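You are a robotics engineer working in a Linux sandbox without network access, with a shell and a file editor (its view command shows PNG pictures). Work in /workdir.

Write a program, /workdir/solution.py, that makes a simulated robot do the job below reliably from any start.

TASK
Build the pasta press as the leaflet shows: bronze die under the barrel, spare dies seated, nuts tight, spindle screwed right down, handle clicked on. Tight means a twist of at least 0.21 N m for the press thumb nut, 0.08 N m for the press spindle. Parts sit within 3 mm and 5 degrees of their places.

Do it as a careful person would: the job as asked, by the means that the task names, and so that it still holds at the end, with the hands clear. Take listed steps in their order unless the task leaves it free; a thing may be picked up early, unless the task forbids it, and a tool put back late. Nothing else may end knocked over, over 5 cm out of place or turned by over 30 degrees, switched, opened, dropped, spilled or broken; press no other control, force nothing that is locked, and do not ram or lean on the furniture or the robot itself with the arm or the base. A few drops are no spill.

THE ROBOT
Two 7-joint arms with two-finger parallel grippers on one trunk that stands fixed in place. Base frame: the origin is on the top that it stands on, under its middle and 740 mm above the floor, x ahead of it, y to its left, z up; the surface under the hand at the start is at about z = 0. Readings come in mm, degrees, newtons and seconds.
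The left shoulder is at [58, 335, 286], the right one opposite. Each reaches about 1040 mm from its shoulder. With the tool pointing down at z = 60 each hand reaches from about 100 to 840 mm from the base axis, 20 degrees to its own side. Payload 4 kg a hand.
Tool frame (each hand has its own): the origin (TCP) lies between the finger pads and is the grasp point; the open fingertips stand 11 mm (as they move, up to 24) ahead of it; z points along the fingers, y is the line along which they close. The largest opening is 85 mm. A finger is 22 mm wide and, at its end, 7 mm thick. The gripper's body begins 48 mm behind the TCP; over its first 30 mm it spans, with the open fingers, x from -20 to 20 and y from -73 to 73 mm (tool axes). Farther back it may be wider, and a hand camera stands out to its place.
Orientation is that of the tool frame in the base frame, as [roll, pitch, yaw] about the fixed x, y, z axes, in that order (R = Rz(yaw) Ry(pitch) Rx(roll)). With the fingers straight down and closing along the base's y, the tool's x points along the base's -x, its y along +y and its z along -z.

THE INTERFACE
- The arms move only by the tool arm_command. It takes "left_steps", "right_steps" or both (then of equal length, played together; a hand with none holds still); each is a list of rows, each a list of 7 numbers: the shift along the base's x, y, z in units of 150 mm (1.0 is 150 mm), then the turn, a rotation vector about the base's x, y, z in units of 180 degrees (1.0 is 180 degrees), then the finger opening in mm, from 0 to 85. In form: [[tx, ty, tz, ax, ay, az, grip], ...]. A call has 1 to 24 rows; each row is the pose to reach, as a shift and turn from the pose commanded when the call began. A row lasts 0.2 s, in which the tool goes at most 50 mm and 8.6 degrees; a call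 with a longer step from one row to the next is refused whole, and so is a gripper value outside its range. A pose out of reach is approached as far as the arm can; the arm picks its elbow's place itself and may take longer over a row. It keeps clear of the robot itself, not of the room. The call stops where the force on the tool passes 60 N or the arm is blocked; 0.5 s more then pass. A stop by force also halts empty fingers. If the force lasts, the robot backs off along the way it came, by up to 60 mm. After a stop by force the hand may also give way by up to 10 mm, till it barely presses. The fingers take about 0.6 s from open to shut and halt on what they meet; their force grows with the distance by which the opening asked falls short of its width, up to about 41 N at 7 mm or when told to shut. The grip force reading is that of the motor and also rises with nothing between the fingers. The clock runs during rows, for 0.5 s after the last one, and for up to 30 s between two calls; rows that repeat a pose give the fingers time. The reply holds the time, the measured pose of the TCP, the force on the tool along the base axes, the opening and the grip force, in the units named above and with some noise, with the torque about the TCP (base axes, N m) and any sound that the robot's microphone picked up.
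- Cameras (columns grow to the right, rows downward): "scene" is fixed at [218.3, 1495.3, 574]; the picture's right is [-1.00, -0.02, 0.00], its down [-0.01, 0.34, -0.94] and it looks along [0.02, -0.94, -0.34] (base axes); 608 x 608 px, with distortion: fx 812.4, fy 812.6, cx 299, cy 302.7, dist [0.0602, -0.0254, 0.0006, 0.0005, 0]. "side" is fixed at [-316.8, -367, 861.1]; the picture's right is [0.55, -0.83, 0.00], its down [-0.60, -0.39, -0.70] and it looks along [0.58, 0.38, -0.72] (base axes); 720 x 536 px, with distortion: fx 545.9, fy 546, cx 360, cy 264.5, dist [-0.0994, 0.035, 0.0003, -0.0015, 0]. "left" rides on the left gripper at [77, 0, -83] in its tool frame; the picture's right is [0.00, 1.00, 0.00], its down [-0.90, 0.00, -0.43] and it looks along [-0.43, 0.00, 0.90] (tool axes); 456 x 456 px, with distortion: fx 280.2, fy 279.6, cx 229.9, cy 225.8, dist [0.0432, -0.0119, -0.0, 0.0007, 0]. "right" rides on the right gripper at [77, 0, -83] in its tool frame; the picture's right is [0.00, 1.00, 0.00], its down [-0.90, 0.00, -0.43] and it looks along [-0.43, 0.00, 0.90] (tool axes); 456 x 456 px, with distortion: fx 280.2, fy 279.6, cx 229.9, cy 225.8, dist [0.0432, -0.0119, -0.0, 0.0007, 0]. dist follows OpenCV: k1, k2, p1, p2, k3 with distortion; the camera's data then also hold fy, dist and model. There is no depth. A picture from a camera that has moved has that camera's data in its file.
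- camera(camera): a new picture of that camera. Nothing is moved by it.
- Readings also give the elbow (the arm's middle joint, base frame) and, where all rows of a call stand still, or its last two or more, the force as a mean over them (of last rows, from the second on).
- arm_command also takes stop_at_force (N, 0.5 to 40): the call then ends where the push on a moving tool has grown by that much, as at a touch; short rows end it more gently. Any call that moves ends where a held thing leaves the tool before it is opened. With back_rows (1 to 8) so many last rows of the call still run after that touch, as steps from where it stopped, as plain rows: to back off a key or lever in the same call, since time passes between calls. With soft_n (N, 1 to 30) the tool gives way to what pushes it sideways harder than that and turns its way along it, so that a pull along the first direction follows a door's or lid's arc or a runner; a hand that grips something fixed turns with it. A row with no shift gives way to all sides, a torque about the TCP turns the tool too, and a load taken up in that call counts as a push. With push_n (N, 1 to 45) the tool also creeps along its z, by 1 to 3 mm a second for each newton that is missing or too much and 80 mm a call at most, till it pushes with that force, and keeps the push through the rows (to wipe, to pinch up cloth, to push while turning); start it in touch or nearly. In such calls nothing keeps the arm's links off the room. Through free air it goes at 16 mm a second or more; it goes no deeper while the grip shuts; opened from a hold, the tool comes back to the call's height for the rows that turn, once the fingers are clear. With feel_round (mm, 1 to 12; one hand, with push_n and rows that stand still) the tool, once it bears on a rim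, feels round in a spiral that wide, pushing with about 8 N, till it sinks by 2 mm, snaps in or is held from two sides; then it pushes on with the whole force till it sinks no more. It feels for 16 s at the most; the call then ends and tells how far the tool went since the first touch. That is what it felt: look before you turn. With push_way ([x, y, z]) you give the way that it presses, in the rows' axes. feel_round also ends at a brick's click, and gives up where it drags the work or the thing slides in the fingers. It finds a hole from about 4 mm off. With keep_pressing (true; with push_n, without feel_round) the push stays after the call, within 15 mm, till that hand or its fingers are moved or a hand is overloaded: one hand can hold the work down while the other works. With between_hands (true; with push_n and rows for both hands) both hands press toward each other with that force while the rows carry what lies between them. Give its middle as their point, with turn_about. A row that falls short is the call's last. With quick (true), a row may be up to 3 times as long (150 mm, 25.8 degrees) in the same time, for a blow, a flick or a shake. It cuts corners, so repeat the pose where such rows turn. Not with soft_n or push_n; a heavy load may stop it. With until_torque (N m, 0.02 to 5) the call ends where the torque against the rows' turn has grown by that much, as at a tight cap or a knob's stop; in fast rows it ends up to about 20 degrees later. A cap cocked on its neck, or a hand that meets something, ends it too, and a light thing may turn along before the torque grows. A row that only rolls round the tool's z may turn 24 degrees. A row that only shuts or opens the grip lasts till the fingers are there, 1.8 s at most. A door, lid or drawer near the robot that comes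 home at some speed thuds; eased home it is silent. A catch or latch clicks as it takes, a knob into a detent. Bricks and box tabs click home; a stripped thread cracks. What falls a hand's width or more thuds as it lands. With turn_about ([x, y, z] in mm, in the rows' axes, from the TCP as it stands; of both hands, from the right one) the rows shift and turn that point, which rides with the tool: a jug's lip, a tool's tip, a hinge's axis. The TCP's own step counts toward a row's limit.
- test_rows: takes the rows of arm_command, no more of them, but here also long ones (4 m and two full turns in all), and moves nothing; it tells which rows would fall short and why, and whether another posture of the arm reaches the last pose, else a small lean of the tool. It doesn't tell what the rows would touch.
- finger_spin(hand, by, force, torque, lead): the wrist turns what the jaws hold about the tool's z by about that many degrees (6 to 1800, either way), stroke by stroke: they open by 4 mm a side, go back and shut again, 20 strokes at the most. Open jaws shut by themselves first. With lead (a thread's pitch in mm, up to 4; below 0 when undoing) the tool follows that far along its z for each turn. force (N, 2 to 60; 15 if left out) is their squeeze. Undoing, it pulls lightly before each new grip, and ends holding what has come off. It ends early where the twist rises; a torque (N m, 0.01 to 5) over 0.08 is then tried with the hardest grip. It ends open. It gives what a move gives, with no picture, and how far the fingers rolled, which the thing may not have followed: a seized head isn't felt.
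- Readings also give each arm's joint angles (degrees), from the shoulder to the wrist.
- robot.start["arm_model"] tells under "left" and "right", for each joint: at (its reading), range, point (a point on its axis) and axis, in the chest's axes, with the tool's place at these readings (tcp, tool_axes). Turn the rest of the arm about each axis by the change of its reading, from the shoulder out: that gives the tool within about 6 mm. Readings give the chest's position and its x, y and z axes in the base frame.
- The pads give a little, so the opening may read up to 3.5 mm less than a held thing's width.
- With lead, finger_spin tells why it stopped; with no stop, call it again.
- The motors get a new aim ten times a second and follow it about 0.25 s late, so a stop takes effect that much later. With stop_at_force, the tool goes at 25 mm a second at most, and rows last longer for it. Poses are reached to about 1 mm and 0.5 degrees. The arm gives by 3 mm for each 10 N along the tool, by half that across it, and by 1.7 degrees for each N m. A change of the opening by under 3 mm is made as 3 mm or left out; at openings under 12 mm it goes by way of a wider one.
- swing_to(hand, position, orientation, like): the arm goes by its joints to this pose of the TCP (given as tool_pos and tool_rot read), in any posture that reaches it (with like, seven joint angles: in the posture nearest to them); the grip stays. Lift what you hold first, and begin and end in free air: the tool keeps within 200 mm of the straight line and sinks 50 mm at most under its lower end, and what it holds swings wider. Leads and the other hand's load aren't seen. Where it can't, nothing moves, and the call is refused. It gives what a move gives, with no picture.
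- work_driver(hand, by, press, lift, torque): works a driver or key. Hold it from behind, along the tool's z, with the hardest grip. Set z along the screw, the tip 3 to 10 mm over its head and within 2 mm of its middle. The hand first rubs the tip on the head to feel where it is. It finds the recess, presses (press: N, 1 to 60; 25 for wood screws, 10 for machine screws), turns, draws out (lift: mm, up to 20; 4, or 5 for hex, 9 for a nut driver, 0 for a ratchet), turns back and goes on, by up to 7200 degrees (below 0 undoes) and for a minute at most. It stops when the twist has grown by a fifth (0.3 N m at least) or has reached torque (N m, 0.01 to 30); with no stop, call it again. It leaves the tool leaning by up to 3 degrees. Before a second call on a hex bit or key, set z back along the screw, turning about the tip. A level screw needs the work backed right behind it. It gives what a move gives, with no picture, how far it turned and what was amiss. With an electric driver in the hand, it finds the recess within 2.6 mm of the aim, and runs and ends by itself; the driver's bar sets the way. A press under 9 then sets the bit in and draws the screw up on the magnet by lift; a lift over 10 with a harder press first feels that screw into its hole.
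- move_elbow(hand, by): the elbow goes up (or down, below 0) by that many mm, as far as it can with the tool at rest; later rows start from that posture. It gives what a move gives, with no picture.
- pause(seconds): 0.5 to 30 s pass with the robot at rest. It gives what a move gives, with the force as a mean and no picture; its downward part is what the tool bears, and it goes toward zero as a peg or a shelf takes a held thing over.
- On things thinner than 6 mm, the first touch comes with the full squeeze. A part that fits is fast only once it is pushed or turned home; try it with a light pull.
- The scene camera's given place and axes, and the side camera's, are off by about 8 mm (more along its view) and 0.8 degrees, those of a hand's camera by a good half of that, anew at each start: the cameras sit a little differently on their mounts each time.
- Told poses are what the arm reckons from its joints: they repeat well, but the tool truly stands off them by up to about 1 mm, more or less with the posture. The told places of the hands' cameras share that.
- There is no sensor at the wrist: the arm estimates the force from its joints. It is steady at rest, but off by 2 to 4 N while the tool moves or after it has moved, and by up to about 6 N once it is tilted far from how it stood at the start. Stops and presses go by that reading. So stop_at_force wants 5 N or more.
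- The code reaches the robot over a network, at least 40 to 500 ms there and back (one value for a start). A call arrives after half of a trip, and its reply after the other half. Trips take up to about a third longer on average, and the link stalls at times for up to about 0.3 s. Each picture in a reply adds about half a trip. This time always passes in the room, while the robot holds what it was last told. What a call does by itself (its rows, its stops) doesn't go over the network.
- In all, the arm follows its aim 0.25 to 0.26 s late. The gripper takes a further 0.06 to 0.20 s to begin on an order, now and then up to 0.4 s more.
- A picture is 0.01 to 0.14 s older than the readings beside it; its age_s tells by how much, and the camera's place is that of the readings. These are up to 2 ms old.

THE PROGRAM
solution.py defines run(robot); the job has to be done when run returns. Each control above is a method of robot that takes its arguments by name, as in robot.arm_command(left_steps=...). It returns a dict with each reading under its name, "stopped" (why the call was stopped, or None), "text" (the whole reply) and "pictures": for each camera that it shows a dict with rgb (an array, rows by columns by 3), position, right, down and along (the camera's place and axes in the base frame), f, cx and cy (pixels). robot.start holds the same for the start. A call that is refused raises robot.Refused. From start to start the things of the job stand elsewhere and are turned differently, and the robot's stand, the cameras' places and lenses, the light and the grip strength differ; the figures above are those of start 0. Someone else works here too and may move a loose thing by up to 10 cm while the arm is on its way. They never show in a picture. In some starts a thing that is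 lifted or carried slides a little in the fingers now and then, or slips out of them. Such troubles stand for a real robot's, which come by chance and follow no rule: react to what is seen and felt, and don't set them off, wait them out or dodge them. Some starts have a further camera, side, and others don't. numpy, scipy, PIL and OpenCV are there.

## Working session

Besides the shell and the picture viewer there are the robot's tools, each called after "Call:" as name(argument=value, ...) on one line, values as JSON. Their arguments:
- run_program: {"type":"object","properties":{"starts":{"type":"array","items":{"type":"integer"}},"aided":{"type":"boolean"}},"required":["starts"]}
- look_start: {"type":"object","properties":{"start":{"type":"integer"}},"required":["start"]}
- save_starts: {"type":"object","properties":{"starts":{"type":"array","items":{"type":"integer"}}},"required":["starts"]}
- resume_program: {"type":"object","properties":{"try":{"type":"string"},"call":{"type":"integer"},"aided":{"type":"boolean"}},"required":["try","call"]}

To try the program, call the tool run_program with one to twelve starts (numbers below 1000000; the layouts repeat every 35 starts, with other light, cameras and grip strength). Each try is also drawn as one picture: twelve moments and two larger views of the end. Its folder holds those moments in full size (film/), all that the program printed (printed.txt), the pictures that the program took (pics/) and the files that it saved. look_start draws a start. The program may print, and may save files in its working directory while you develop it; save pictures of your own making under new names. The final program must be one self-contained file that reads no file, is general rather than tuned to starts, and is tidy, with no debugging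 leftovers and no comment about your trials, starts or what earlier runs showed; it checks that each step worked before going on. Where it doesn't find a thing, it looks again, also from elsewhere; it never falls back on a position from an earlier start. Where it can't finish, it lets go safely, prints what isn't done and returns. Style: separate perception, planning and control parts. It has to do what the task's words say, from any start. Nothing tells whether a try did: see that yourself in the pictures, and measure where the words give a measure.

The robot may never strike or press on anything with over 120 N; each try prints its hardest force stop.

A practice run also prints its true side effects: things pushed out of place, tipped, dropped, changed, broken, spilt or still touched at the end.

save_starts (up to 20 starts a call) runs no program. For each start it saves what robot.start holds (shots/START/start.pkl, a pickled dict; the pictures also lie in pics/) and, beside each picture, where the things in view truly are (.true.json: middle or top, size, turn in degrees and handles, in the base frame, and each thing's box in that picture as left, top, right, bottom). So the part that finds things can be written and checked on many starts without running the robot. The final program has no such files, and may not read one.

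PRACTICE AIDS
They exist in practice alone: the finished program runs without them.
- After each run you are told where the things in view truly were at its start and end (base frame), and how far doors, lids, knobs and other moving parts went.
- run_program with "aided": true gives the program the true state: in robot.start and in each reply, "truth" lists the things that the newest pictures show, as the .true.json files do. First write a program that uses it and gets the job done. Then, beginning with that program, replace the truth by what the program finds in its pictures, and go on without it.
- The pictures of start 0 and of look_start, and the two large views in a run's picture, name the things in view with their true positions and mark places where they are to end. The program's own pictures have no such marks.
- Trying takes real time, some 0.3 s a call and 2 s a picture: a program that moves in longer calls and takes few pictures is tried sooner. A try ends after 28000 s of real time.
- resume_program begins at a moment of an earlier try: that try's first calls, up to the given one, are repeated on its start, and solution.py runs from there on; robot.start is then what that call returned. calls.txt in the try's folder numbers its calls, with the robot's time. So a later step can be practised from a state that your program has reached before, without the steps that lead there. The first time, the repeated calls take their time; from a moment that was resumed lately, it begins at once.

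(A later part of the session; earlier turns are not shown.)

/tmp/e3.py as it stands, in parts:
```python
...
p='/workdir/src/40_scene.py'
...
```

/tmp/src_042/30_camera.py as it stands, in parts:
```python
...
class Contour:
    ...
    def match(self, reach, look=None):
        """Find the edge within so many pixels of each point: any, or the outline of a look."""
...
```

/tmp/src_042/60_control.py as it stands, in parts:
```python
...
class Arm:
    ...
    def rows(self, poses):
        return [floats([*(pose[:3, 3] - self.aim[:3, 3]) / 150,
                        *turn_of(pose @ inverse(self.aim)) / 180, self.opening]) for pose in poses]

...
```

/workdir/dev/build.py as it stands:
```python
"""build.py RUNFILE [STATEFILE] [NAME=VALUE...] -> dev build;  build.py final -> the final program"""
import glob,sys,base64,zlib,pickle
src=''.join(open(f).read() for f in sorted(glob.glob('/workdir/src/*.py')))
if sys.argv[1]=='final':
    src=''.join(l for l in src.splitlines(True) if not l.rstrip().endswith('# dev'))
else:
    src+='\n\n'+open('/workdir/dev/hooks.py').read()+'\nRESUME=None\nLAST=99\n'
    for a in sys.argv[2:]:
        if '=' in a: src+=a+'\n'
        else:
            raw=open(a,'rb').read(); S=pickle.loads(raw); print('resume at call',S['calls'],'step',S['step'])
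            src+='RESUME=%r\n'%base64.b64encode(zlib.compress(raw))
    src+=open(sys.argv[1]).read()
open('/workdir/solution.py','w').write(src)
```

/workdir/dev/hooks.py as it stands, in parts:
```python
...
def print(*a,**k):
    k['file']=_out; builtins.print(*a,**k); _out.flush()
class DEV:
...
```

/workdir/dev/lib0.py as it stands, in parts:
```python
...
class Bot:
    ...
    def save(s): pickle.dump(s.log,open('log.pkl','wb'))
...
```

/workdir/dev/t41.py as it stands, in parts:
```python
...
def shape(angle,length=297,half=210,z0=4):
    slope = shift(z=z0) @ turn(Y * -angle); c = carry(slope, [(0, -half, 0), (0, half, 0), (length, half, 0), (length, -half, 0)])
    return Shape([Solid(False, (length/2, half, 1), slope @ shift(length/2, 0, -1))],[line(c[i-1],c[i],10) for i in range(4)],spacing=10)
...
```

```bash
cd /workdir; python3 dev/build.py final; python3 dev/lint.py; grep -c "DEV\|# dev\|open(" solution.py; diff dev/snap/solution_042.py solution.py; cp solution.py dev/snap/solution_045.py; rm -rf /tmp/src_045; cp -r src /tmp/src_045
```

```text
never used ['_']
undefined ['refusal', 'trouble']
0
1654a1655
> SUNK = 8.0          # how far it may lie behind their tips
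2345a2347,2348
>         if carry(arm.hold.pose, arm.part.shape.points)[:, 2].max() < fingertip(arm.gap) - SUNK:
>             raise Trouble(f"the {arm.part.kind} has slid in behind the fingertips")
2531a2535
>             self.scene.parts.remove(part)
```

Call:
run_program(starts=[149,158,159,160,161,162,163,164,165,166,168,169])

```text
start 149: the program ran to its end; ended at 1939 s after 929 calls; force stops 0; side effects: none; picture: runs/045_start149/film.png
truly, at the start (base frame, mm): pasta press base middle [357.0, 46.0, 110.0], turned -96.0 degrees; catch dish middle [438.0, 304.0, 12.0], turned 59.0 degrees; white die middle [198.0, -80.0, 8.0], turned -68.0 degrees; red die middle [202.0, -235.0, 8.0], turned -139.0 degrees; short press column middle [512.0, -62.0, 31.0], turned -8.0 degrees; long press column middle [425.0, -251.0, 60.0], turned -89.0 degrees; short press column middle [278.0, -325.0, 31.0], turned 145.0 degrees; long press column middle [426.0, -306.0, 60.0], turned -89.0 degrees; die plate middle [246.0, 300.0, 6.0], turned 84.0 degrees; bronze die middle [269.0, -121.0, 8.0], turned -28.0 degrees; press barrel middle [408.0, 421.0, 32.0], turned 131.0 degrees; press piston middle [526.0, -129.0, 38.0], turned 16.0 degrees; press bridge middle [322.0, 307.0, 11.0], turned -87.0 degrees; press thumb nut middle [344.0, -130.0, 8.0], turned 59.0 degrees; press thumb nut middle [306.0, -242.0, 8.0], turned 134.0 degrees; press spindle middle [315.0, -383.0, 12.0], turned -115.0 degrees
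truly, at the end (base frame, mm): pasta press base middle [357.0, 46.0, 110.0], turned -96.0 degrees; catch dish middle [383.0, 43.0, 28.0], turned -96.0 degrees; white die middle [322.0, 98.0, 24.0], turned -107.0 degrees; red die middle [312.0, 3.0, 24.0], turned -175.0 degrees; short press column middle [375.0, -28.0, 47.0], turned -28.0 degrees; long press column middle [390.0, 114.0, 140.0], turned 117.0 degrees; short press column middle [390.0, 115.0, 47.0], turned -42.0 degrees; long press column middle [375.0, -28.0, 140.0], turned 97.0 degrees; die plate middle [382.0, 43.0, 84.0], turned 84.0 degrees; bronze die middle [383.0, 43.0, 92.0], turned -5.0 degrees; press barrel middle [383.0, 42.0, 122.0], turned 169.0 degrees; press piston middle [384.0, 42.0, 137.0], turned 25.0 degrees; press bridge middle [382.0, 44.0, 201.0], turned 84.0 degrees; press thumb nut middle [390.0, 115.0, 209.0], turned 29.0 degrees; press thumb nut middle [375.0, -28.0, 209.0], turned 120.0 degrees; press spindle middle [382.0, 44.0, 223.0], turned 172.0 degrees
dish: the dish can't be taken to its place
die plate: the die plate can't be taken to its place
spindle: the hand met something beside the spindle
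The pasta press is built.

start 158: the program ran to its end; ended at 2092 s after 939 calls; force stops 0; side effects: none; picture: runs/045_start158/film.png
truly, at the start (base frame, mm): pasta press base middle [259.0, 150.0, 110.0], turned 19.0 degrees; catch dish middle [491.0, 507.0, 12.0], turned -122.0 degrees; white die middle [158.0, -78.0, 8.0], turned -84.0 degrees; red die middle [146.0, -146.0, 8.0], turned -25.0 degrees; short press column middle [411.0, 133.0, 31.0], turned 111.0 degrees; long press column middle [439.0, -128.0, 60.0], turned -89.0 degrees; short press column middle [575.0, -123.0, 31.0], turned 51.0 degrees; long press column middle [440.0, -183.0, 60.0], turned -89.0 degrees; die plate middle [196.0, 416.0, 6.0], turned -75.0 degrees; bronze die middle [317.0, -172.0, 8.0], turned 49.0 degrees; press barrel middle [441.0, 377.0, 32.0], turned 90.0 degrees; press piston middle [520.0, -9.0, 38.0], turned -57.0 degrees; press bridge middle [335.0, 392.0, 11.0], turned 63.0 degrees; press thumb nut middle [255.0, -1.0, 8.0], turned 15.0 degrees; press thumb nut middle [187.0, 3.0, 8.0], turned -19.0 degrees; press spindle middle [373.0, -292.0, 12.0], turned 160.0 degrees
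truly, at the end (base frame, mm): pasta press base middle [259.0, 150.0, 110.0], turned 19.0 degrees; catch dish middle [250.0, 174.0, 28.0], turned -161.0 degrees; white die middle [227.0, 96.0, 24.0], turned -81.0 degrees; red die middle [318.0, 127.0, 24.0], turned -51.0 degrees; short press column middle [183.0, 151.0, 47.0], turned 115.0 degrees; long press column middle [182.0, 150.0, 140.0], turned -101.0 degrees; short press column middle [319.0, 197.0, 47.0], turned 70.0 degrees; long press column middle [319.0, 198.0, 140.0], turned -86.0 degrees; die plate middle [251.0, 174.0, 84.0], turned 19.0 degrees; bronze die middle [251.0, 174.0, 92.0], turned -127.0 degrees; press barrel middle [251.0, 174.0, 122.0], turned 19.0 degrees; press piston middle [250.0, 174.0, 137.0], turned -70.0 degrees; press bridge middle [251.0, 174.0, 201.0], turned -161.0 degrees; press thumb nut middle [183.0, 151.0, 209.0], turned -65.0 degrees; press thumb nut middle [319.0, 197.0, 209.0], turned 66.0 degrees; press spindle middle [251.0, 174.0, 223.0], turned -43.0 degrees
dish: the dish can't be taken to its place
dish: the dish can't be taken to its place
bronze die: the fingers missed the bronze die
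The pasta press is built.

start 159: the program ran to its end; ended at 2254 s after 922 calls; force stops 0; side effects: none; picture: runs/045_start159/film.png
truly, at the start (base frame, mm): pasta press base middle [332.0, 138.0, 110.0], turned -90.0 degrees; catch dish middle [498.0, 486.0, 12.0], turned -38.0 degrees; white die middle [173.0, 165.0, 8.0], turned 18.0 degrees; red die middle [112.0, -67.0, 8.0], turned 81.0 degrees; short press column middle [514.0, -118.0, 31.0], turned -62.0 degrees; long press column middle [435.0, -132.0, 60.0], turned -90.0 degrees; short press column middle [266.0, -31.0, 31.0], turned -39.0 degrees; long press column middle [435.0, -187.0, 60.0], turned -90.0 degrees; die plate middle [156.0, 459.0, 6.0], turned -24.0 degrees; bronze die middle [306.0, -163.0, 8.0], turned -178.0 degrees; press barrel middle [179.0, 261.0, 32.0], turned -177.0 degrees; press piston middle [246.0, -97.0, 38.0], turned 85.0 degrees; press bridge middle [346.0, 395.0, 11.0], turned -110.0 degrees; press thumb nut middle [353.0, -17.0, 8.0], turned 112.0 degrees; press thumb nut middle [376.0, -114.0, 8.0], turned -92.0 degrees; press spindle middle [333.0, -255.0, 12.0], turned -102.0 degrees
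truly, at the end (base frame, mm): pasta press base middle [332.0, 138.0, 110.0], turned -90.0 degrees; catch dish middle [358.0, 137.0, 28.0], turned -90.0 degrees; white die middle [291.0, 187.0, 24.0], turned -12.0 degrees; red die middle [291.0, 89.0, 24.0], turned 96.0 degrees; short press column middle [356.0, 66.0, 47.0], turned 84.0 degrees; long press column middle [358.0, 66.0, 140.0], turned -66.0 degrees; short press column middle [357.0, 210.0, 47.0], turned 22.0 degrees; long press column middle [358.0, 210.0, 140.0], turned 88.0 degrees; die plate middle [357.0, 139.0, 84.0], turned 90.0 degrees; bronze die middle [356.0, 139.0, 92.0], turned -59.0 degrees; press barrel middle [356.0, 139.0, 122.0], turned -41.0 degrees; press piston middle [357.0, 139.0, 137.0], turned 115.0 degrees; press bridge middle [357.0, 138.0, 201.0], turned -90.0 degrees; press thumb nut middle [357.0, 210.0, 209.0], turned 136.0 degrees; press thumb nut middle [357.0, 66.0, 209.0], turned -175.0 degrees; press spindle middle [357.0, 138.0, 223.0], turned 65.0 degrees
die plate: the die plate can't be taken to its place
long column: the long column has slipped out of the fingers
The pasta press is built.

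start 160: the program ran to its end; ended at 1884 s after 886 calls; force stops 0; side effects: none; picture: runs/045_start160/film.png
truly, at the start (base frame, mm): pasta press base middle [319.0, -38.0, 110.0], turned -67.0 degrees; catch dish middle [469.0, 81.0, 12.0], turned 87.0 degrees; white die middle [107.0, -53.0, 8.0], turned 165.0 degrees; red die middle [304.0, -518.0, 8.0], turned -47.0 degrees; short press column middle [445.0, -502.0, 31.0], turned -33.0 degrees; long press column middle [422.0, -319.0, 60.0], turned -89.0 degrees; short press column middle [176.0, -95.0, 31.0], turned -126.0 degrees; long press column middle [422.0, -374.0, 60.0], turned -89.0 degrees; die plate middle [121.0, 160.0, 6.0], turned -159.0 degrees; bronze die middle [220.0, -243.0, 8.0], turned 86.0 degrees; press barrel middle [433.0, 242.0, 32.0], turned 14.0 degrees; press piston middle [166.0, -379.0, 38.0], turned 136.0 degrees; press bridge middle [287.0, 189.0, 11.0], turned 83.0 degrees; press thumb nut middle [277.0, -280.0, 8.0], turned 162.0 degrees; press thumb nut middle [288.0, -363.0, 8.0], turned 14.0 degrees; press spindle middle [525.0, -344.0, 12.0], turned 13.0 degrees
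truly, at the end (base frame, mm): pasta press base middle [319.0, -38.0, 110.0], turned -67.0 degrees; catch dish middle [342.0, -28.0, 28.0], turned 113.0 degrees; white die middle [261.0, -9.0, 24.0], turned 9.0 degrees; red die middle [300.0, -99.0, 24.0], turned -69.0 degrees; short press column middle [370.0, -95.0, 47.0], turned -119.0 degrees; long press column middle [370.0, -94.0, 140.0], turned -179.0 degrees; short press column middle [314.0, 38.0, 47.0], turned -42.0 degrees; long press column middle [313.0, 38.0, 140.0], turned 144.0 degrees; die plate middle [341.0, -27.0, 84.0], turned -67.0 degrees; bronze die middle [342.0, -28.0, 92.0], turned 109.0 degrees; press barrel middle [343.0, -28.0, 122.0], turned 157.0 degrees; press piston middle [343.0, -29.0, 137.0], turned 39.0 degrees; press bridge middle [342.0, -28.0, 201.0], turned 113.0 degrees; press thumb nut middle [313.0, 38.0, 209.0], turned 101.0 degrees; press thumb nut middle [370.0, -94.0, 209.0], turned 137.0 degrees; press spindle middle [342.0, -28.0, 223.0], turned -115.0 degrees
white die: the fingers missed the white die
The pasta press is built.

start 161: the program ran to its end; ended at 2096 s after 872 calls; force stops 0; side effects: none; picture: runs/045_start161/film.png
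truly, at the start (base frame, mm): pasta press base middle [264.0, 54.0, 110.0], turned -89.0 degrees; catch dish middle [457.0, 149.0, 12.0], turned 101.0 degrees; white die middle [223.0, -189.0, 8.0], turned 81.0 degrees; red die middle [210.0, -255.0, 8.0], turned -175.0 degrees; short press column middle [550.0, -219.0, 31.0], turned 40.0 degrees; long press column middle [435.0, -232.0, 60.0], turned -90.0 degrees; short press column middle [372.0, -415.0, 31.0], turned 116.0 degrees; long press column middle [435.0, -287.0, 60.0], turned -90.0 degrees; die plate middle [89.0, 159.0, 6.0], turned 131.0 degrees; bronze die middle [84.0, -75.0, 8.0], turned 134.0 degrees; press barrel middle [202.0, 436.0, 32.0], turned 60.0 degrees; press piston middle [143.0, -420.0, 38.0], turned -21.0 degrees; press bridge middle [224.0, 301.0, 11.0], turned -1.0 degrees; press thumb nut middle [304.0, -84.0, 8.0], turned 32.0 degrees; press thumb nut middle [324.0, -141.0, 8.0], turned -35.0 degrees; press spindle middle [309.0, -279.0, 12.0], turned -127.0 degrees
truly, at the end (base frame, mm): pasta press base middle [264.0, 54.0, 110.0], turned -89.0 degrees; catch dish middle [289.0, 55.0, 28.0], turned 91.0 degrees; white die middle [222.0, 102.0, 24.0], turned -172.0 degrees; red die middle [224.0, 4.0, 24.0], turned 170.0 degrees; short press column middle [290.0, -17.0, 47.0], turned -77.0 degrees; long press column middle [287.0, 127.0, 140.0], turned 108.0 degrees; short press column middle [287.0, 127.0, 47.0], turned -153.0 degrees; long press column middle [290.0, -17.0, 140.0], turned 1.0 degrees; die plate middle [289.0, 55.0, 84.0], turned -88.0 degrees; bronze die middle [288.0, 56.0, 92.0], turned 147.0 degrees; press barrel middle [288.0, 56.0, 122.0],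 turned -29.0 degrees; press piston middle [288.0, 56.0, 137.0], turned -108.0 degrees; press bridge middle [288.0, 56.0, 201.0], turned 91.0 degrees; press thumb nut middle [290.0, -17.0, 209.0], turned 40.0 degrees; press thumb nut middle [287.0, 127.0, 209.0], turned -32.0 degrees; press spindle middle [288.0, 56.0, 223.0], turned 74.0 degrees
bronze die: the fingers missed the bronze die
The pasta press is built.

start 162: the program ran to its end; ended at 1812 s after 858 calls; force stops 0; side effects: none; picture: runs/045_start162/film.png
truly, at the start (base frame, mm): pasta press base middle [201.0, -57.0, 110.0], turned 109.0 degrees; catch dish middle [314.0, 142.0, 12.0], turned 133.0 degrees; white die middle [211.0, -314.0, 8.0], turned 127.0 degrees; red die middle [321.0, -421.0, 8.0], turned -65.0 degrees; short press column middle [399.0, -48.0, 31.0], turned -138.0 degrees; long press column middle [407.0, -305.0, 60.0], turned -86.0 degrees; short press column middle [426.0, 50.0, 31.0], turned -95.0 degrees; long press column middle [411.0, -360.0, 60.0], turned -86.0 degrees; die plate middle [121.0, 166.0, 6.0], turned 126.0 degrees; bronze die middle [133.0, -257.0, 8.0], turned -46.0 degrees; press barrel middle [186.0, 314.0, 32.0], turned -88.0 degrees; press piston middle [586.0, -344.0, 38.0], turned -6.0 degrees; press bridge middle [540.0, 262.0, 11.0], turned -46.0 degrees; press thumb nut middle [294.0, -252.0, 8.0], turned 68.0 degrees; press thumb nut middle [328.0, -355.0, 8.0], turned 25.0 degrees; press spindle middle [485.0, -554.0, 12.0], turned -58.0 degrees
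truly, at the end (base frame, mm): pasta press base middle [200.0, -58.0, 110.0], turned 108.0 degrees; catch dish middle [176.0, -66.0, 28.0], turned 108.0 degrees; white die middle [254.0, -91.0, 24.0], turned -94.0 degrees; red die middle [224.0, 1.0, 24.0], turned 13.0 degrees; short press column middle [199.0, -135.0, 47.0], turned -119.0 degrees; long press column middle [153.0, 3.0, 140.0], turned 113.0 degrees; short press column middle [153.0, 2.0, 47.0], turned 133.0 degrees; long press column middle [199.0, -134.0, 140.0], turned -11.0 degrees; die plate middle [176.0, -65.0, 84.0], turned -72.0 degrees; bronze die middle [177.0, -65.0, 92.0], turned -103.0 degrees; press barrel middle [177.0, -64.0, 122.0], turned 125.0 degrees; press piston middle [178.0, -64.0, 137.0], turned -77.0 degrees; press bridge middle [176.0, -66.0, 201.0], turned -72.0 degrees; press thumb nut middle [198.0, -134.0, 209.0], turned -44.0 degrees; press thumb nut middle [153.0, 2.0, 209.0], turned -160.0 degrees; press spindle middle [176.0, -66.0, 223.0], turned 13.0 degrees
The pasta press is built.

start 163: the program ran to its end; ended at 1833 s after 853 calls; force stops 0; side effects: none; picture: runs/045_start163/film.png
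truly, at the start (base frame, mm): pasta press base middle [297.0, 149.0, 110.0], turned -5.0 degrees; catch dish middle [396.0, 318.0, 12.0], turned 94.0 degrees; white die middle [105.0, 51.0, 8.0], turned 61.0 degrees; red die middle [170.0, -188.0, 8.0], turned 22.0 degrees; short press column middle [254.0, 264.0, 31.0], turned -54.0 degrees; long press column middle [385.0, -132.0, 60.0], turned -90.0 degrees; short press column middle [418.0, 35.0, 31.0], turned -169.0 degrees; long press column middle [385.0, -187.0, 60.0], turned -90.0 degrees; die plate middle [32.0, 186.0, 6.0], turned 41.0 degrees; bronze die middle [104.0, -115.0, 8.0], turned 108.0 degrees; press barrel middle [281.0, 368.0, 32.0], turned 49.0 degrees; press piston middle [475.0, -159.0, 38.0], turned -163.0 degrees; press bridge middle [463.0, 525.0, 11.0], turned -75.0 degrees; press thumb nut middle [293.0, 3.0, 8.0], turned -7.0 degrees; press thumb nut middle [197.0, -25.0, 8.0], turned -154.0 degrees; press spindle middle [321.0, -327.0, 12.0], turned -162.0 degrees
truly, at the end (base frame, mm): pasta press base middle [297.0, 149.0, 110.0], turned -5.0 degrees; catch dish middle [300.0, 174.0, 28.0], turned 175.0 degrees; white die middle [246.0, 111.0, 24.0], turned -138.0 degrees; red die middle [341.0, 104.0, 24.0], turned -26.0 degrees; short press column middle [371.0, 168.0, 47.0], turned -89.0 degrees; long press column middle [227.0, 179.0, 140.0], turned 130.0 degrees; short press column middle [228.0, 180.0, 47.0], turned 2.0 degrees; long press column middle [370.0, 168.0, 140.0], turned -50.0 degrees; die plate middle [300.0, 174.0, 84.0], turned 176.0 degrees; bronze die middle [300.0, 174.0, 92.0], turned 163.0 degrees; press barrel middle [301.0, 175.0, 122.0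], turned -135.0 degrees; press piston middle [301.0, 175.0, 137.0], turned -123.0 degrees; press bridge middle [298.0, 173.0, 201.0], turned 175.0 degrees; press thumb nut middle [227.0, 180.0, 209.0], turned -52.0 degrees; press thumb nut middle [371.0, 168.0, 209.0], turned 177.0 degrees; press spindle middle [298.0, 173.0, 223.0], turned 45.0 degrees
handle: no hand could take the handle as it lay
The pasta press is built.

start 164: the program ran to its end; ended at 1967 s after 857 calls; force stops 0; side effects: none; picture: runs/045_start164/film.png
truly, at the start (base frame, mm): pasta press base middle [272.0, 84.0, 110.0], turned -86.0 degrees; catch dish middle [513.0, 406.0, 12.0], turned 84.0 degrees; white die middle [202.0, -136.0, 8.0], turned 145.0 degrees; red die middle [150.0, -267.0, 8.0], turned 162.0 degrees; short press column middle [503.0, -168.0, 31.0], turned 112.0 degrees; long press column middle [385.0, -182.0, 60.0], turned -90.0 degrees; short press column middle [552.0, -272.0, 31.0], turned 60.0 degrees; long press column middle [385.0, -237.0, 60.0], turned -90.0 degrees; die plate middle [311.0, 340.0, 6.0], turned -122.0 degrees; bronze die middle [63.0, -169.0, 8.0], turned 22.0 degrees; press barrel middle [309.0, 522.0, 32.0], turned 0.0 degrees; press piston middle [391.0, -5.0, 38.0], turned -89.0 degrees; press bridge middle [93.0, 164.0, 11.0], turned -106.0 degrees; press thumb nut middle [278.0, -61.0, 8.0], turned -150.0 degrees; press thumb nut middle [279.0, -222.0, 8.0], turned -177.0 degrees; press spindle middle [304.0, -319.0, 12.0], turned -38.0 degrees
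truly, at the end (base frame, mm): pasta press base middle [272.0, 84.0, 110.0], turned -85.0 degrees; catch dish middle [298.0, 86.0, 28.0], turned -85.0 degrees; white die middle [227.0, 128.0, 24.0], turned -104.0 degrees; red die middle [236.0, 33.0, 24.0], turned 49.0 degrees; short press column middle [291.0, 159.0, 47.0], turned -19.0 degrees; long press column middle [291.0, 158.0, 140.0], turned -86.0 degrees; short press column middle [302.0, 14.0, 47.0], turned 170.0 degrees; long press column middle [303.0, 14.0, 140.0], turned 5.0 degrees; die plate middle [297.0, 87.0, 84.0], turned 95.0 degrees; bronze die middle [297.0, 87.0, 92.0], turned 42.0 degrees; press barrel middle [298.0, 87.0, 122.0], turned -85.0 degrees; press piston middle [298.0, 87.0, 137.0], turned -70.0 degrees; press bridge middle [297.0, 86.0, 201.0], turned -86.0 degrees; press thumb nut middle [291.0, 158.0, 209.0], turned -18.0 degrees; press thumb nut middle [303.0, 15.0, 209.0], turned 16.0 degrees; press spindle middle [297.0, 86.0, 223.0], turned 32.0 degrees
bridge: the hand met something beside the bridge
The pasta press is built.

start 165: the program ran to its end; ended at 2209 s after 915 calls; force stops 0; side effects: none; picture: runs/045_start165/film.png
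truly, at the start (base frame, mm): pasta press base middle [206.0, -19.0, 110.0], turned 175.0 degrees; catch dish middle [449.0, 226.0, 12.0], turned -78.0 degrees; white die middle [213.0, -149.0, 8.0], turned -82.0 degrees; red die middle [287.0, -455.0, 8.0], turned 116.0 degrees; short press column middle [127.0, 107.0, 31.0], turned -4.0 degrees; long press column middle [386.0, -241.0, 60.0], turned -92.0 degrees; short press column middle [404.0, -31.0, 31.0], turned 96.0 degrees; long press column middle [384.0, -296.0, 60.0], turned -92.0 degrees; die plate middle [280.0, 275.0, 6.0], turned -127.0 degrees; bronze die middle [195.0, -283.0, 8.0], turned -138.0 degrees; press barrel middle [241.0, 506.0, 32.0], turned -73.0 degrees; press piston middle [515.0, -283.0, 38.0], turned 114.0 degrees; press bridge middle [436.0, 403.0, 11.0], turned -110.0 degrees; press thumb nut middle [316.0, -161.0, 8.0], turned -27.0 degrees; press thumb nut middle [200.0, -218.0, 8.0], turned 156.0 degrees; press spindle middle [368.0, -450.0, 12.0], turned 86.0 degrees
truly, at the end (base frame, mm): pasta press base middle [206.0, -19.0, 110.0], turned 175.0 degrees; catch dish middle [204.0, -44.0, 28.0], turned -5.0 degrees; white die middle [258.0, 18.0, 24.0], turned -162.0 degrees; red die middle [162.0, 25.0, 24.0], turned -24.0 degrees; short press column middle [276.0, -51.0, 47.0], turned 116.0 degrees; long press column middle [276.0, -51.0, 140.0], turned -50.0 degrees; short press column middle [133.0, -38.0, 47.0], turned 21.0 degrees; long press column middle [133.0, -38.0, 140.0], turned -29.0 degrees; die plate middle [205.0, -44.0, 84.0], turned 175.0 degrees; bronze die middle [205.0, -44.0, 92.0], turned -129.0 degrees; press barrel middle [205.0, -44.0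, 122.0], turned -34.0 degrees; press piston middle [205.0, -45.0, 137.0], turned 154.0 degrees; press bridge middle [204.0, -45.0, 201.0], turned -5.0 degrees; press thumb nut middle [276.0, -51.0, 209.0], turned -19.0 degrees; press thumb nut middle [132.0, -38.0, 209.0], turned -175.0 degrees; press spindle middle [204.0, -45.0, 223.0], turned 133.0 degrees
dish: the dish doesn't go in
die plate: the die plate has slipped out of the fingers
The pasta press is built.

start 166: the program ran to its end; ended at 1898 s after 863 calls; force stops 0; side effects: none; picture: runs/045_start166/film.png
truly, at the start (base frame, mm): pasta press base middle [263.0, 48.0, 110.0], turned -87.0 degrees; catch dish middle [446.0, 351.0, 12.0], turned -106.0 degrees; white die middle [218.0, -182.0, 8.0], turned -62.0 degrees; red die middle [201.0, -252.0, 8.0], turned -171.0 degrees; short press column middle [445.0, -366.0, 31.0], turned -58.0 degrees; long press column middle [451.0, -139.0, 60.0], turned -91.0 degrees; short press column middle [374.0, 23.0, 31.0], turned 139.0 degrees; long press column middle [450.0, -194.0, 60.0], turned -91.0 degrees; die plate middle [245.0, 309.0, 6.0], turned 91.0 degrees; bronze die middle [96.0, -165.0, 8.0], turned -106.0 degrees; press barrel middle [302.0, 458.0, 32.0], turned -116.0 degrees; press piston middle [89.0, -61.0, 38.0], turned -156.0 degrees; press bridge middle [70.0, 135.0, 11.0], turned -95.0 degrees; press thumb nut middle [386.0, -89.0, 8.0], turned 52.0 degrees; press thumb nut middle [221.0, -117.0, 8.0], turned -173.0 degrees; press spindle middle [351.0, -364.0, 12.0], turned -48.0 degrees
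truly, at the end (base frame, mm): pasta press base middle [263.0, 48.0, 110.0], turned -87.0 degrees; catch dish middle [288.0, 50.0, 28.0], turned -87.0 degrees; white die middle [220.0, 95.0, 24.0], turned -89.0 degrees; red die middle [225.0, -3.0, 24.0], turned 14.0 degrees; short press column middle [293.0, -23.0, 47.0], turned -22.0 degrees; long press column middle [284.0, 121.0, 140.0], turned 72.0 degrees; short press column middle [284.0, 121.0, 47.0], turned 157.0 degrees; long press column middle [293.0, -22.0, 140.0], turned -88.0 degrees; die plate middle [288.0, 50.0, 84.0], turned 93.0 degrees; bronze die middle [288.0, 50.0, 92.0], turned -88.0 degrees; press barrel middle [287.0, 49.0, 122.0], turned 173.0 degrees; press piston middle [287.0, 49.0, 137.0], turned -102.0 degrees; press bridge middle [288.0, 50.0, 201.0], turned -86.0 degrees; press thumb nut middle [284.0, 122.0, 209.0], turned 76.0 degrees; press thumb nut middle [292.0, -22.0, 209.0], turned -129.0 degrees; press spindle middle [288.0, 50.0, 223.0], turned -147.0 degrees
red die: the red die has slipped out of the fingers
The pasta press is built.

start 168: the program ran to its end; ended at 1950 s after 853 calls; force stops 0; side effects: none; picture: runs/045_start168/film.png
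truly, at the start (base frame, mm): pasta press base middle [284.0, 46.0, 110.0], turned -101.0 degrees; catch dish middle [438.0, 248.0, 12.0], turned 74.0 degrees; white die middle [132.0, -143.0, 8.0], turned -98.0 degrees; red die middle [280.0, -316.0, 8.0], turned 99.0 degrees; short press column middle [536.0, -2.0, 31.0], turned 163.0 degrees; long press column middle [463.0, -217.0, 60.0], turned -98.0 degrees; short press column middle [358.0, -299.0, 31.0], turned -5.0 degrees; long press column middle [456.0, -271.0, 60.0], turned -98.0 degrees; die plate middle [378.0, 465.0, 6.0], turned 67.0 degrees; bronze die middle [155.0, -246.0, 8.0], turned -9.0 degrees; press barrel middle [113.0, 218.0, 32.0], turned 0.0 degrees; press piston middle [132.0, 12.0, 38.0], turned -27.0 degrees; press bridge middle [357.0, 266.0, 11.0], turned -90.0 degrees; press thumb nut middle [320.0, -108.0, 8.0], turned -88.0 degrees; press thumb nut middle [271.0, -128.0, 8.0], turned 7.0 degrees; press spindle middle [297.0, -440.0, 12.0], turned 136.0 degrees
truly, at the end (base frame, mm): pasta press base middle [284.0, 46.0, 110.0], turned -101.0 degrees; catch dish middle [308.0, 42.0, 28.0], turned 79.0 degrees; white die middle [254.0, 102.0, 24.0], turned -66.0 degrees; red die middle [235.0, 7.0, 24.0], turned -17.0 degrees; short press column middle [323.0, 112.0, 47.0], turned -26.0 degrees; long press column middle [323.0, 113.0, 140.0], turned 73.0 degrees; short press column middle [295.0, -30.0, 47.0], turned 45.0 degrees; long press column middle [296.0, -29.0, 140.0], turned -64.0 degrees; die plate middle [310.0, 42.0, 84.0], turned -101.0 degrees; bronze die middle [310.0, 41.0, 92.0], turned -80.0 degrees; press barrel middle [311.0, 40.0, 122.0], turned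 155.0 degrees; press piston middle [311.0, 40.0, 137.0], turned -23.0 degrees; press bridge middle [310.0, 42.0, 201.0], turned -101.0 degrees; press thumb nut middle [295.0, -29.0, 209.0], turned 167.0 degrees; press thumb nut middle [323.0, 112.0, 209.0], turned -86.0 degrees; press spindle middle [310.0, 42.0, 223.0], turned -55.0 degrees
The pasta press is built.

start 169: the program ran to its end; ended at 1763 s after 799 calls; force stops 0; side effects: none; picture: runs/045_start169/film.png
truly, at the start (base frame, mm): pasta press base middle [211.0, 121.0, 110.0], turned 115.0 degrees; catch dish middle [190.0, 314.0, 12.0], turned -150.0 degrees; white die middle [219.0, -48.0, 8.0], turned 147.0 degrees; red die middle [294.0, -192.0, 8.0], turned -161.0 degrees; short press column middle [599.0, -236.0, 31.0], turned 85.0 degrees; long press column middle [440.0, -129.0, 60.0], turned -90.0 degrees; short press column middle [507.0, -63.0, 31.0], turned -141.0 degrees; long press column middle [440.0, -184.0, 60.0], turned -90.0 degrees; die plate middle [165.0, 448.0, 6.0], turned 12.0 degrees; bronze die middle [205.0, -144.0, 8.0], turned 52.0 degrees; press barrel middle [492.0, 526.0, 32.0], turned 153.0 degrees; press piston middle [217.0, -310.0, 38.0], turned 107.0 degrees; press bridge middle [544.0, 440.0, 11.0], turned 171.0 degrees; press thumb nut middle [507.0, 48.0, 8.0], turned -148.0 degrees; press thumb nut middle [321.0, -47.0, 8.0], turned -179.0 degrees; press spindle middle [506.0, -348.0, 12.0], turned -68.0 degrees
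truly, at the end (base frame, mm): pasta press base middle [211.0, 121.0, 110.0], turned 115.0 degrees; catch dish middle [189.0, 109.0, 28.0], turned -65.0 degrees; white die middle [268.0, 94.0, 24.0], turned -143.0 degrees; red die middle [228.0, 182.0, 24.0], turned -77.0 degrees; short press column middle [219.0, 45.0, 47.0], turned 140.0 degrees; long press column middle [158.0, 175.0, 140.0], turned 175.0 degrees; short press column middle [157.0, 176.0, 47.0], turned 92.0 degrees; long press column middle [219.0, 45.0, 140.0], turned 175.0 degrees; die plate middle [189.0, 110.0, 84.0], turned -65.0 degrees; bronze die middle [188.0, 109.0, 92.0], turned -28.0 degrees; press barrel middle [189.0, 109.0, 122.0], turned -32.0 degrees; press piston middle [189.0, 108.0, 137.0], turned 28.0 degrees; press bridge middle [188.0, 110.0, 201.0], turned 115.0 degrees; press thumb nut middle [158.0, 175.0, 209.0], turned 16.0 degrees; press thumb nut middle [219.0, 45.0, 209.0], turned 19.0 degrees; press spindle middle [188.0, 110.0, 223.0], turned 14.0 degrees
The pasta press is built.
```

```bash
cd /workdir && cmp solution.py dev/snap/solution_045.py && echo same && cat dev/ends.py && ls runs | tail -15 && wc -l solution.py
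```

```text
same
# first and last film frames of runs, blended in colour channels, to show what has moved
import sys,glob,numpy as np
from PIL import Image,ImageDraw
runs=sorted(r for p in sys.argv[1:] for r in glob.glob('/workdir/runs/'+p+'*'))
n=7; w,h=228,365
W=Image.new('RGB',(n*w,h*((len(runs)+n-1)//n)))
for i,r in enumerate(runs):
    fs=sorted(glob.glob(r+'/film/*.png'))
    if not fs: continue
    a,b=(np.array(Image.open(f).convert('L')).astype(float) for f in (fs[0],fs[-1]))
    cols=np.where(a.mean(0)>3)[0]; rows=np.where(a.mean(1)>3)[0]
    im=(255*(np.dstack([a,b,b])/255)**.6).astype(np.uint8)[rows[0]:rows[-1],cols[0]:cols[-1]]
    im=Image.fromarray(im).resize((w,h)); ImageDraw.Draw(im).text((3,3),r.split('/')[-1],fill=(255,255,0)); W.paste(im,(i%n*w,i//n*h))
W.save('/workdir/view/a.png')
042_start155
042_start156
044_start149
045_start149
045_start158
045_start159
045_start160
045_start161
045_start162
045_start163
045_start164
045_start165
045_start166
045_start168
045_start169
2662 solution.py
```

```bash
cd /workdir && python3 dev/ends.py 045 && ls -la view/a.png && ls runs/045_start158 && ls runs/045_start158/pics | tail -8 && ls runs/045_start158/film
```

```text
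-rw-r--r-- 1 agent agent 998553 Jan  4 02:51 view/a.png
calls.txt
film
film.png
pics
printed.txt
solution.py
959_left.json
959_left.png
964_left.json
964_left.png
975_left.json
975_left.png
981_left.json
981_left.png
00_0s.png
01_67s.png
02_110s.png
03_221s.png
04_312s.png
05_514s.png
06_709s.png
07_1031s.png
08_1206s.png
09_1501s.png
10_1754s.png
11_2092s.png
```

View /workdir/view/a.png

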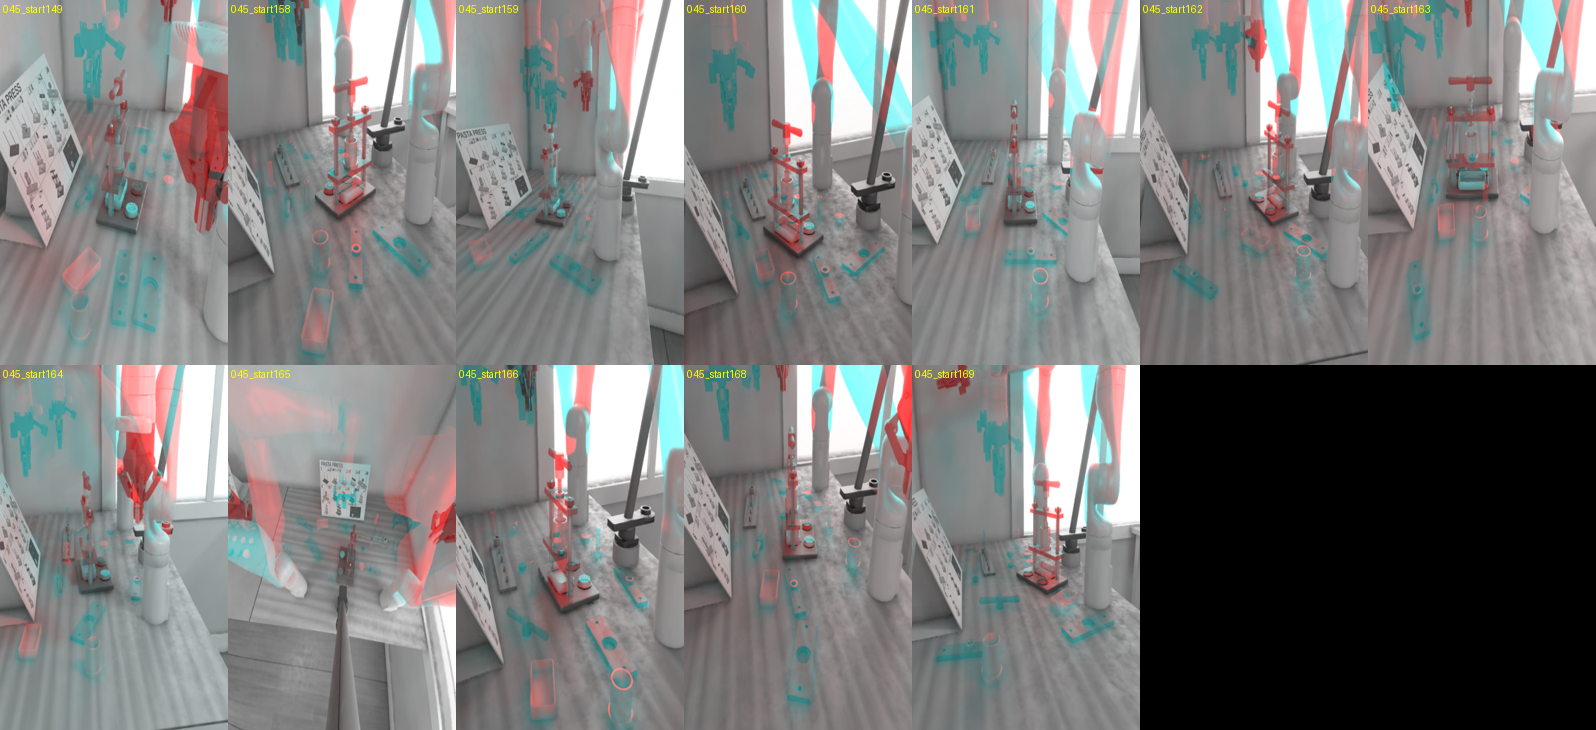

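```bash
cd /workdir && python3 - <<'E'
import glob,re,numpy as np
from PIL import Image,ImageDraw
S=[149,159,161,164,165,168]
W=Image.new('RGB',(3*520,2*620))
for i,s in enumerate(S):
    f=sorted(glob.glob(f'runs/045_start{s}/film/*.png'))[-1]
    a=np.array(Image.open(f).convert('RGB')).astype(float)
    g=a.mean(2); cols=np.where(g.mean(0)>3)[0]; rows=np.where(g.mean(1)>3)[0]
    a=a[rows[0]:rows[-1],cols[0]:cols[-1]]
    h,w=a.shape[:2]
    print(s,f,h,w)
    a=a[int(.12*h):int(.68*h),int(.12*w):int(.82*w)]
    im=Image.fromarray((255*(a/255)**.6).astype(np.uint8)).resize((520,620),Image.LANCZOS)
    ImageDraw.Draw(im).text((3,3),str(s),fill=(255,255,0))
    W.paste(im,(i%3*520,i//3*620))
W.save('view/b.png')
S=[149,158,159,160,161,162,163,164,165,166,168,169]
W=Image.new('RGB',(4*400,3*400))
for i,s in enumerate(S):
    fs=sorted(glob.glob(f'runs/045_start{s}/pics/*.png'),key=lambda p:int(re.match(r'\d+',p.split('/')[-1]).group()))
    a=np.array(Image.open(fs[-1]).convert('RGB')).astype(float)
    im=Image.fromarray((255*(a/255)**.7).astype(np.uint8)).resize((400,400))
    ImageDraw.Draw(im).text((3,3),f'{s} '+fs[-1].split('/')[-1],fill=(255,255,0))
    W.paste(im,(i%4*400,i//4*400))
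W.save('view/c.png')
E
for s in 149 158 159 160 161 162 163 164 165 166 168 169; do echo "== $s"; cat runs/045_start$s/printed.txt | tail -30 | cut -c1-160 | grep -v -i "is in place\|is fitted" | tail -8; done
```

```text
149 runs/045_start149/film/11_1939s.png 399 399
159 runs/045_start159/film/11_2254s.png 399 399
161 runs/045_start161/film/11_2096s.png 399 399
164 runs/045_start164/film/11_1967s.png 399 399
165 runs/045_start165/film/11_2209s.png 399 399
168 runs/045_start168/film/11_1950s.png 399 399
== 149
dish: the dish can't be taken to its place
die plate: the die plate can't be taken to its place
spindle: the hand met something beside the spindle
The pasta press is built.
== 158
dish: the dish can't be taken to its place
dish: the dish can't be taken to its place
bronze die: the fingers missed the bronze die
The pasta press is built.
== 159
die plate: the die plate can't be taken to its place
long column: the long column has slipped out of the fingers
The pasta press is built.
== 160
white die: the fingers missed the white die
The pasta press is built.
== 161
bronze die: the fingers missed the bronze die
The pasta press is built.
== 162
The pasta press is built.
== 163
handle: no hand could take the handle as it lay
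The pasta press is built.
== 164
bridge: the hand met something beside the bridge
The pasta press is built.
== 165
dish: the dish doesn't go in
die plate: the die plate has slipped out of the fingers
The pasta press is built.
== 166
red die: the red die has slipped out of the fingers
The pasta press is built.
== 168
The pasta press is built.
== 169
The pasta press is built.
```

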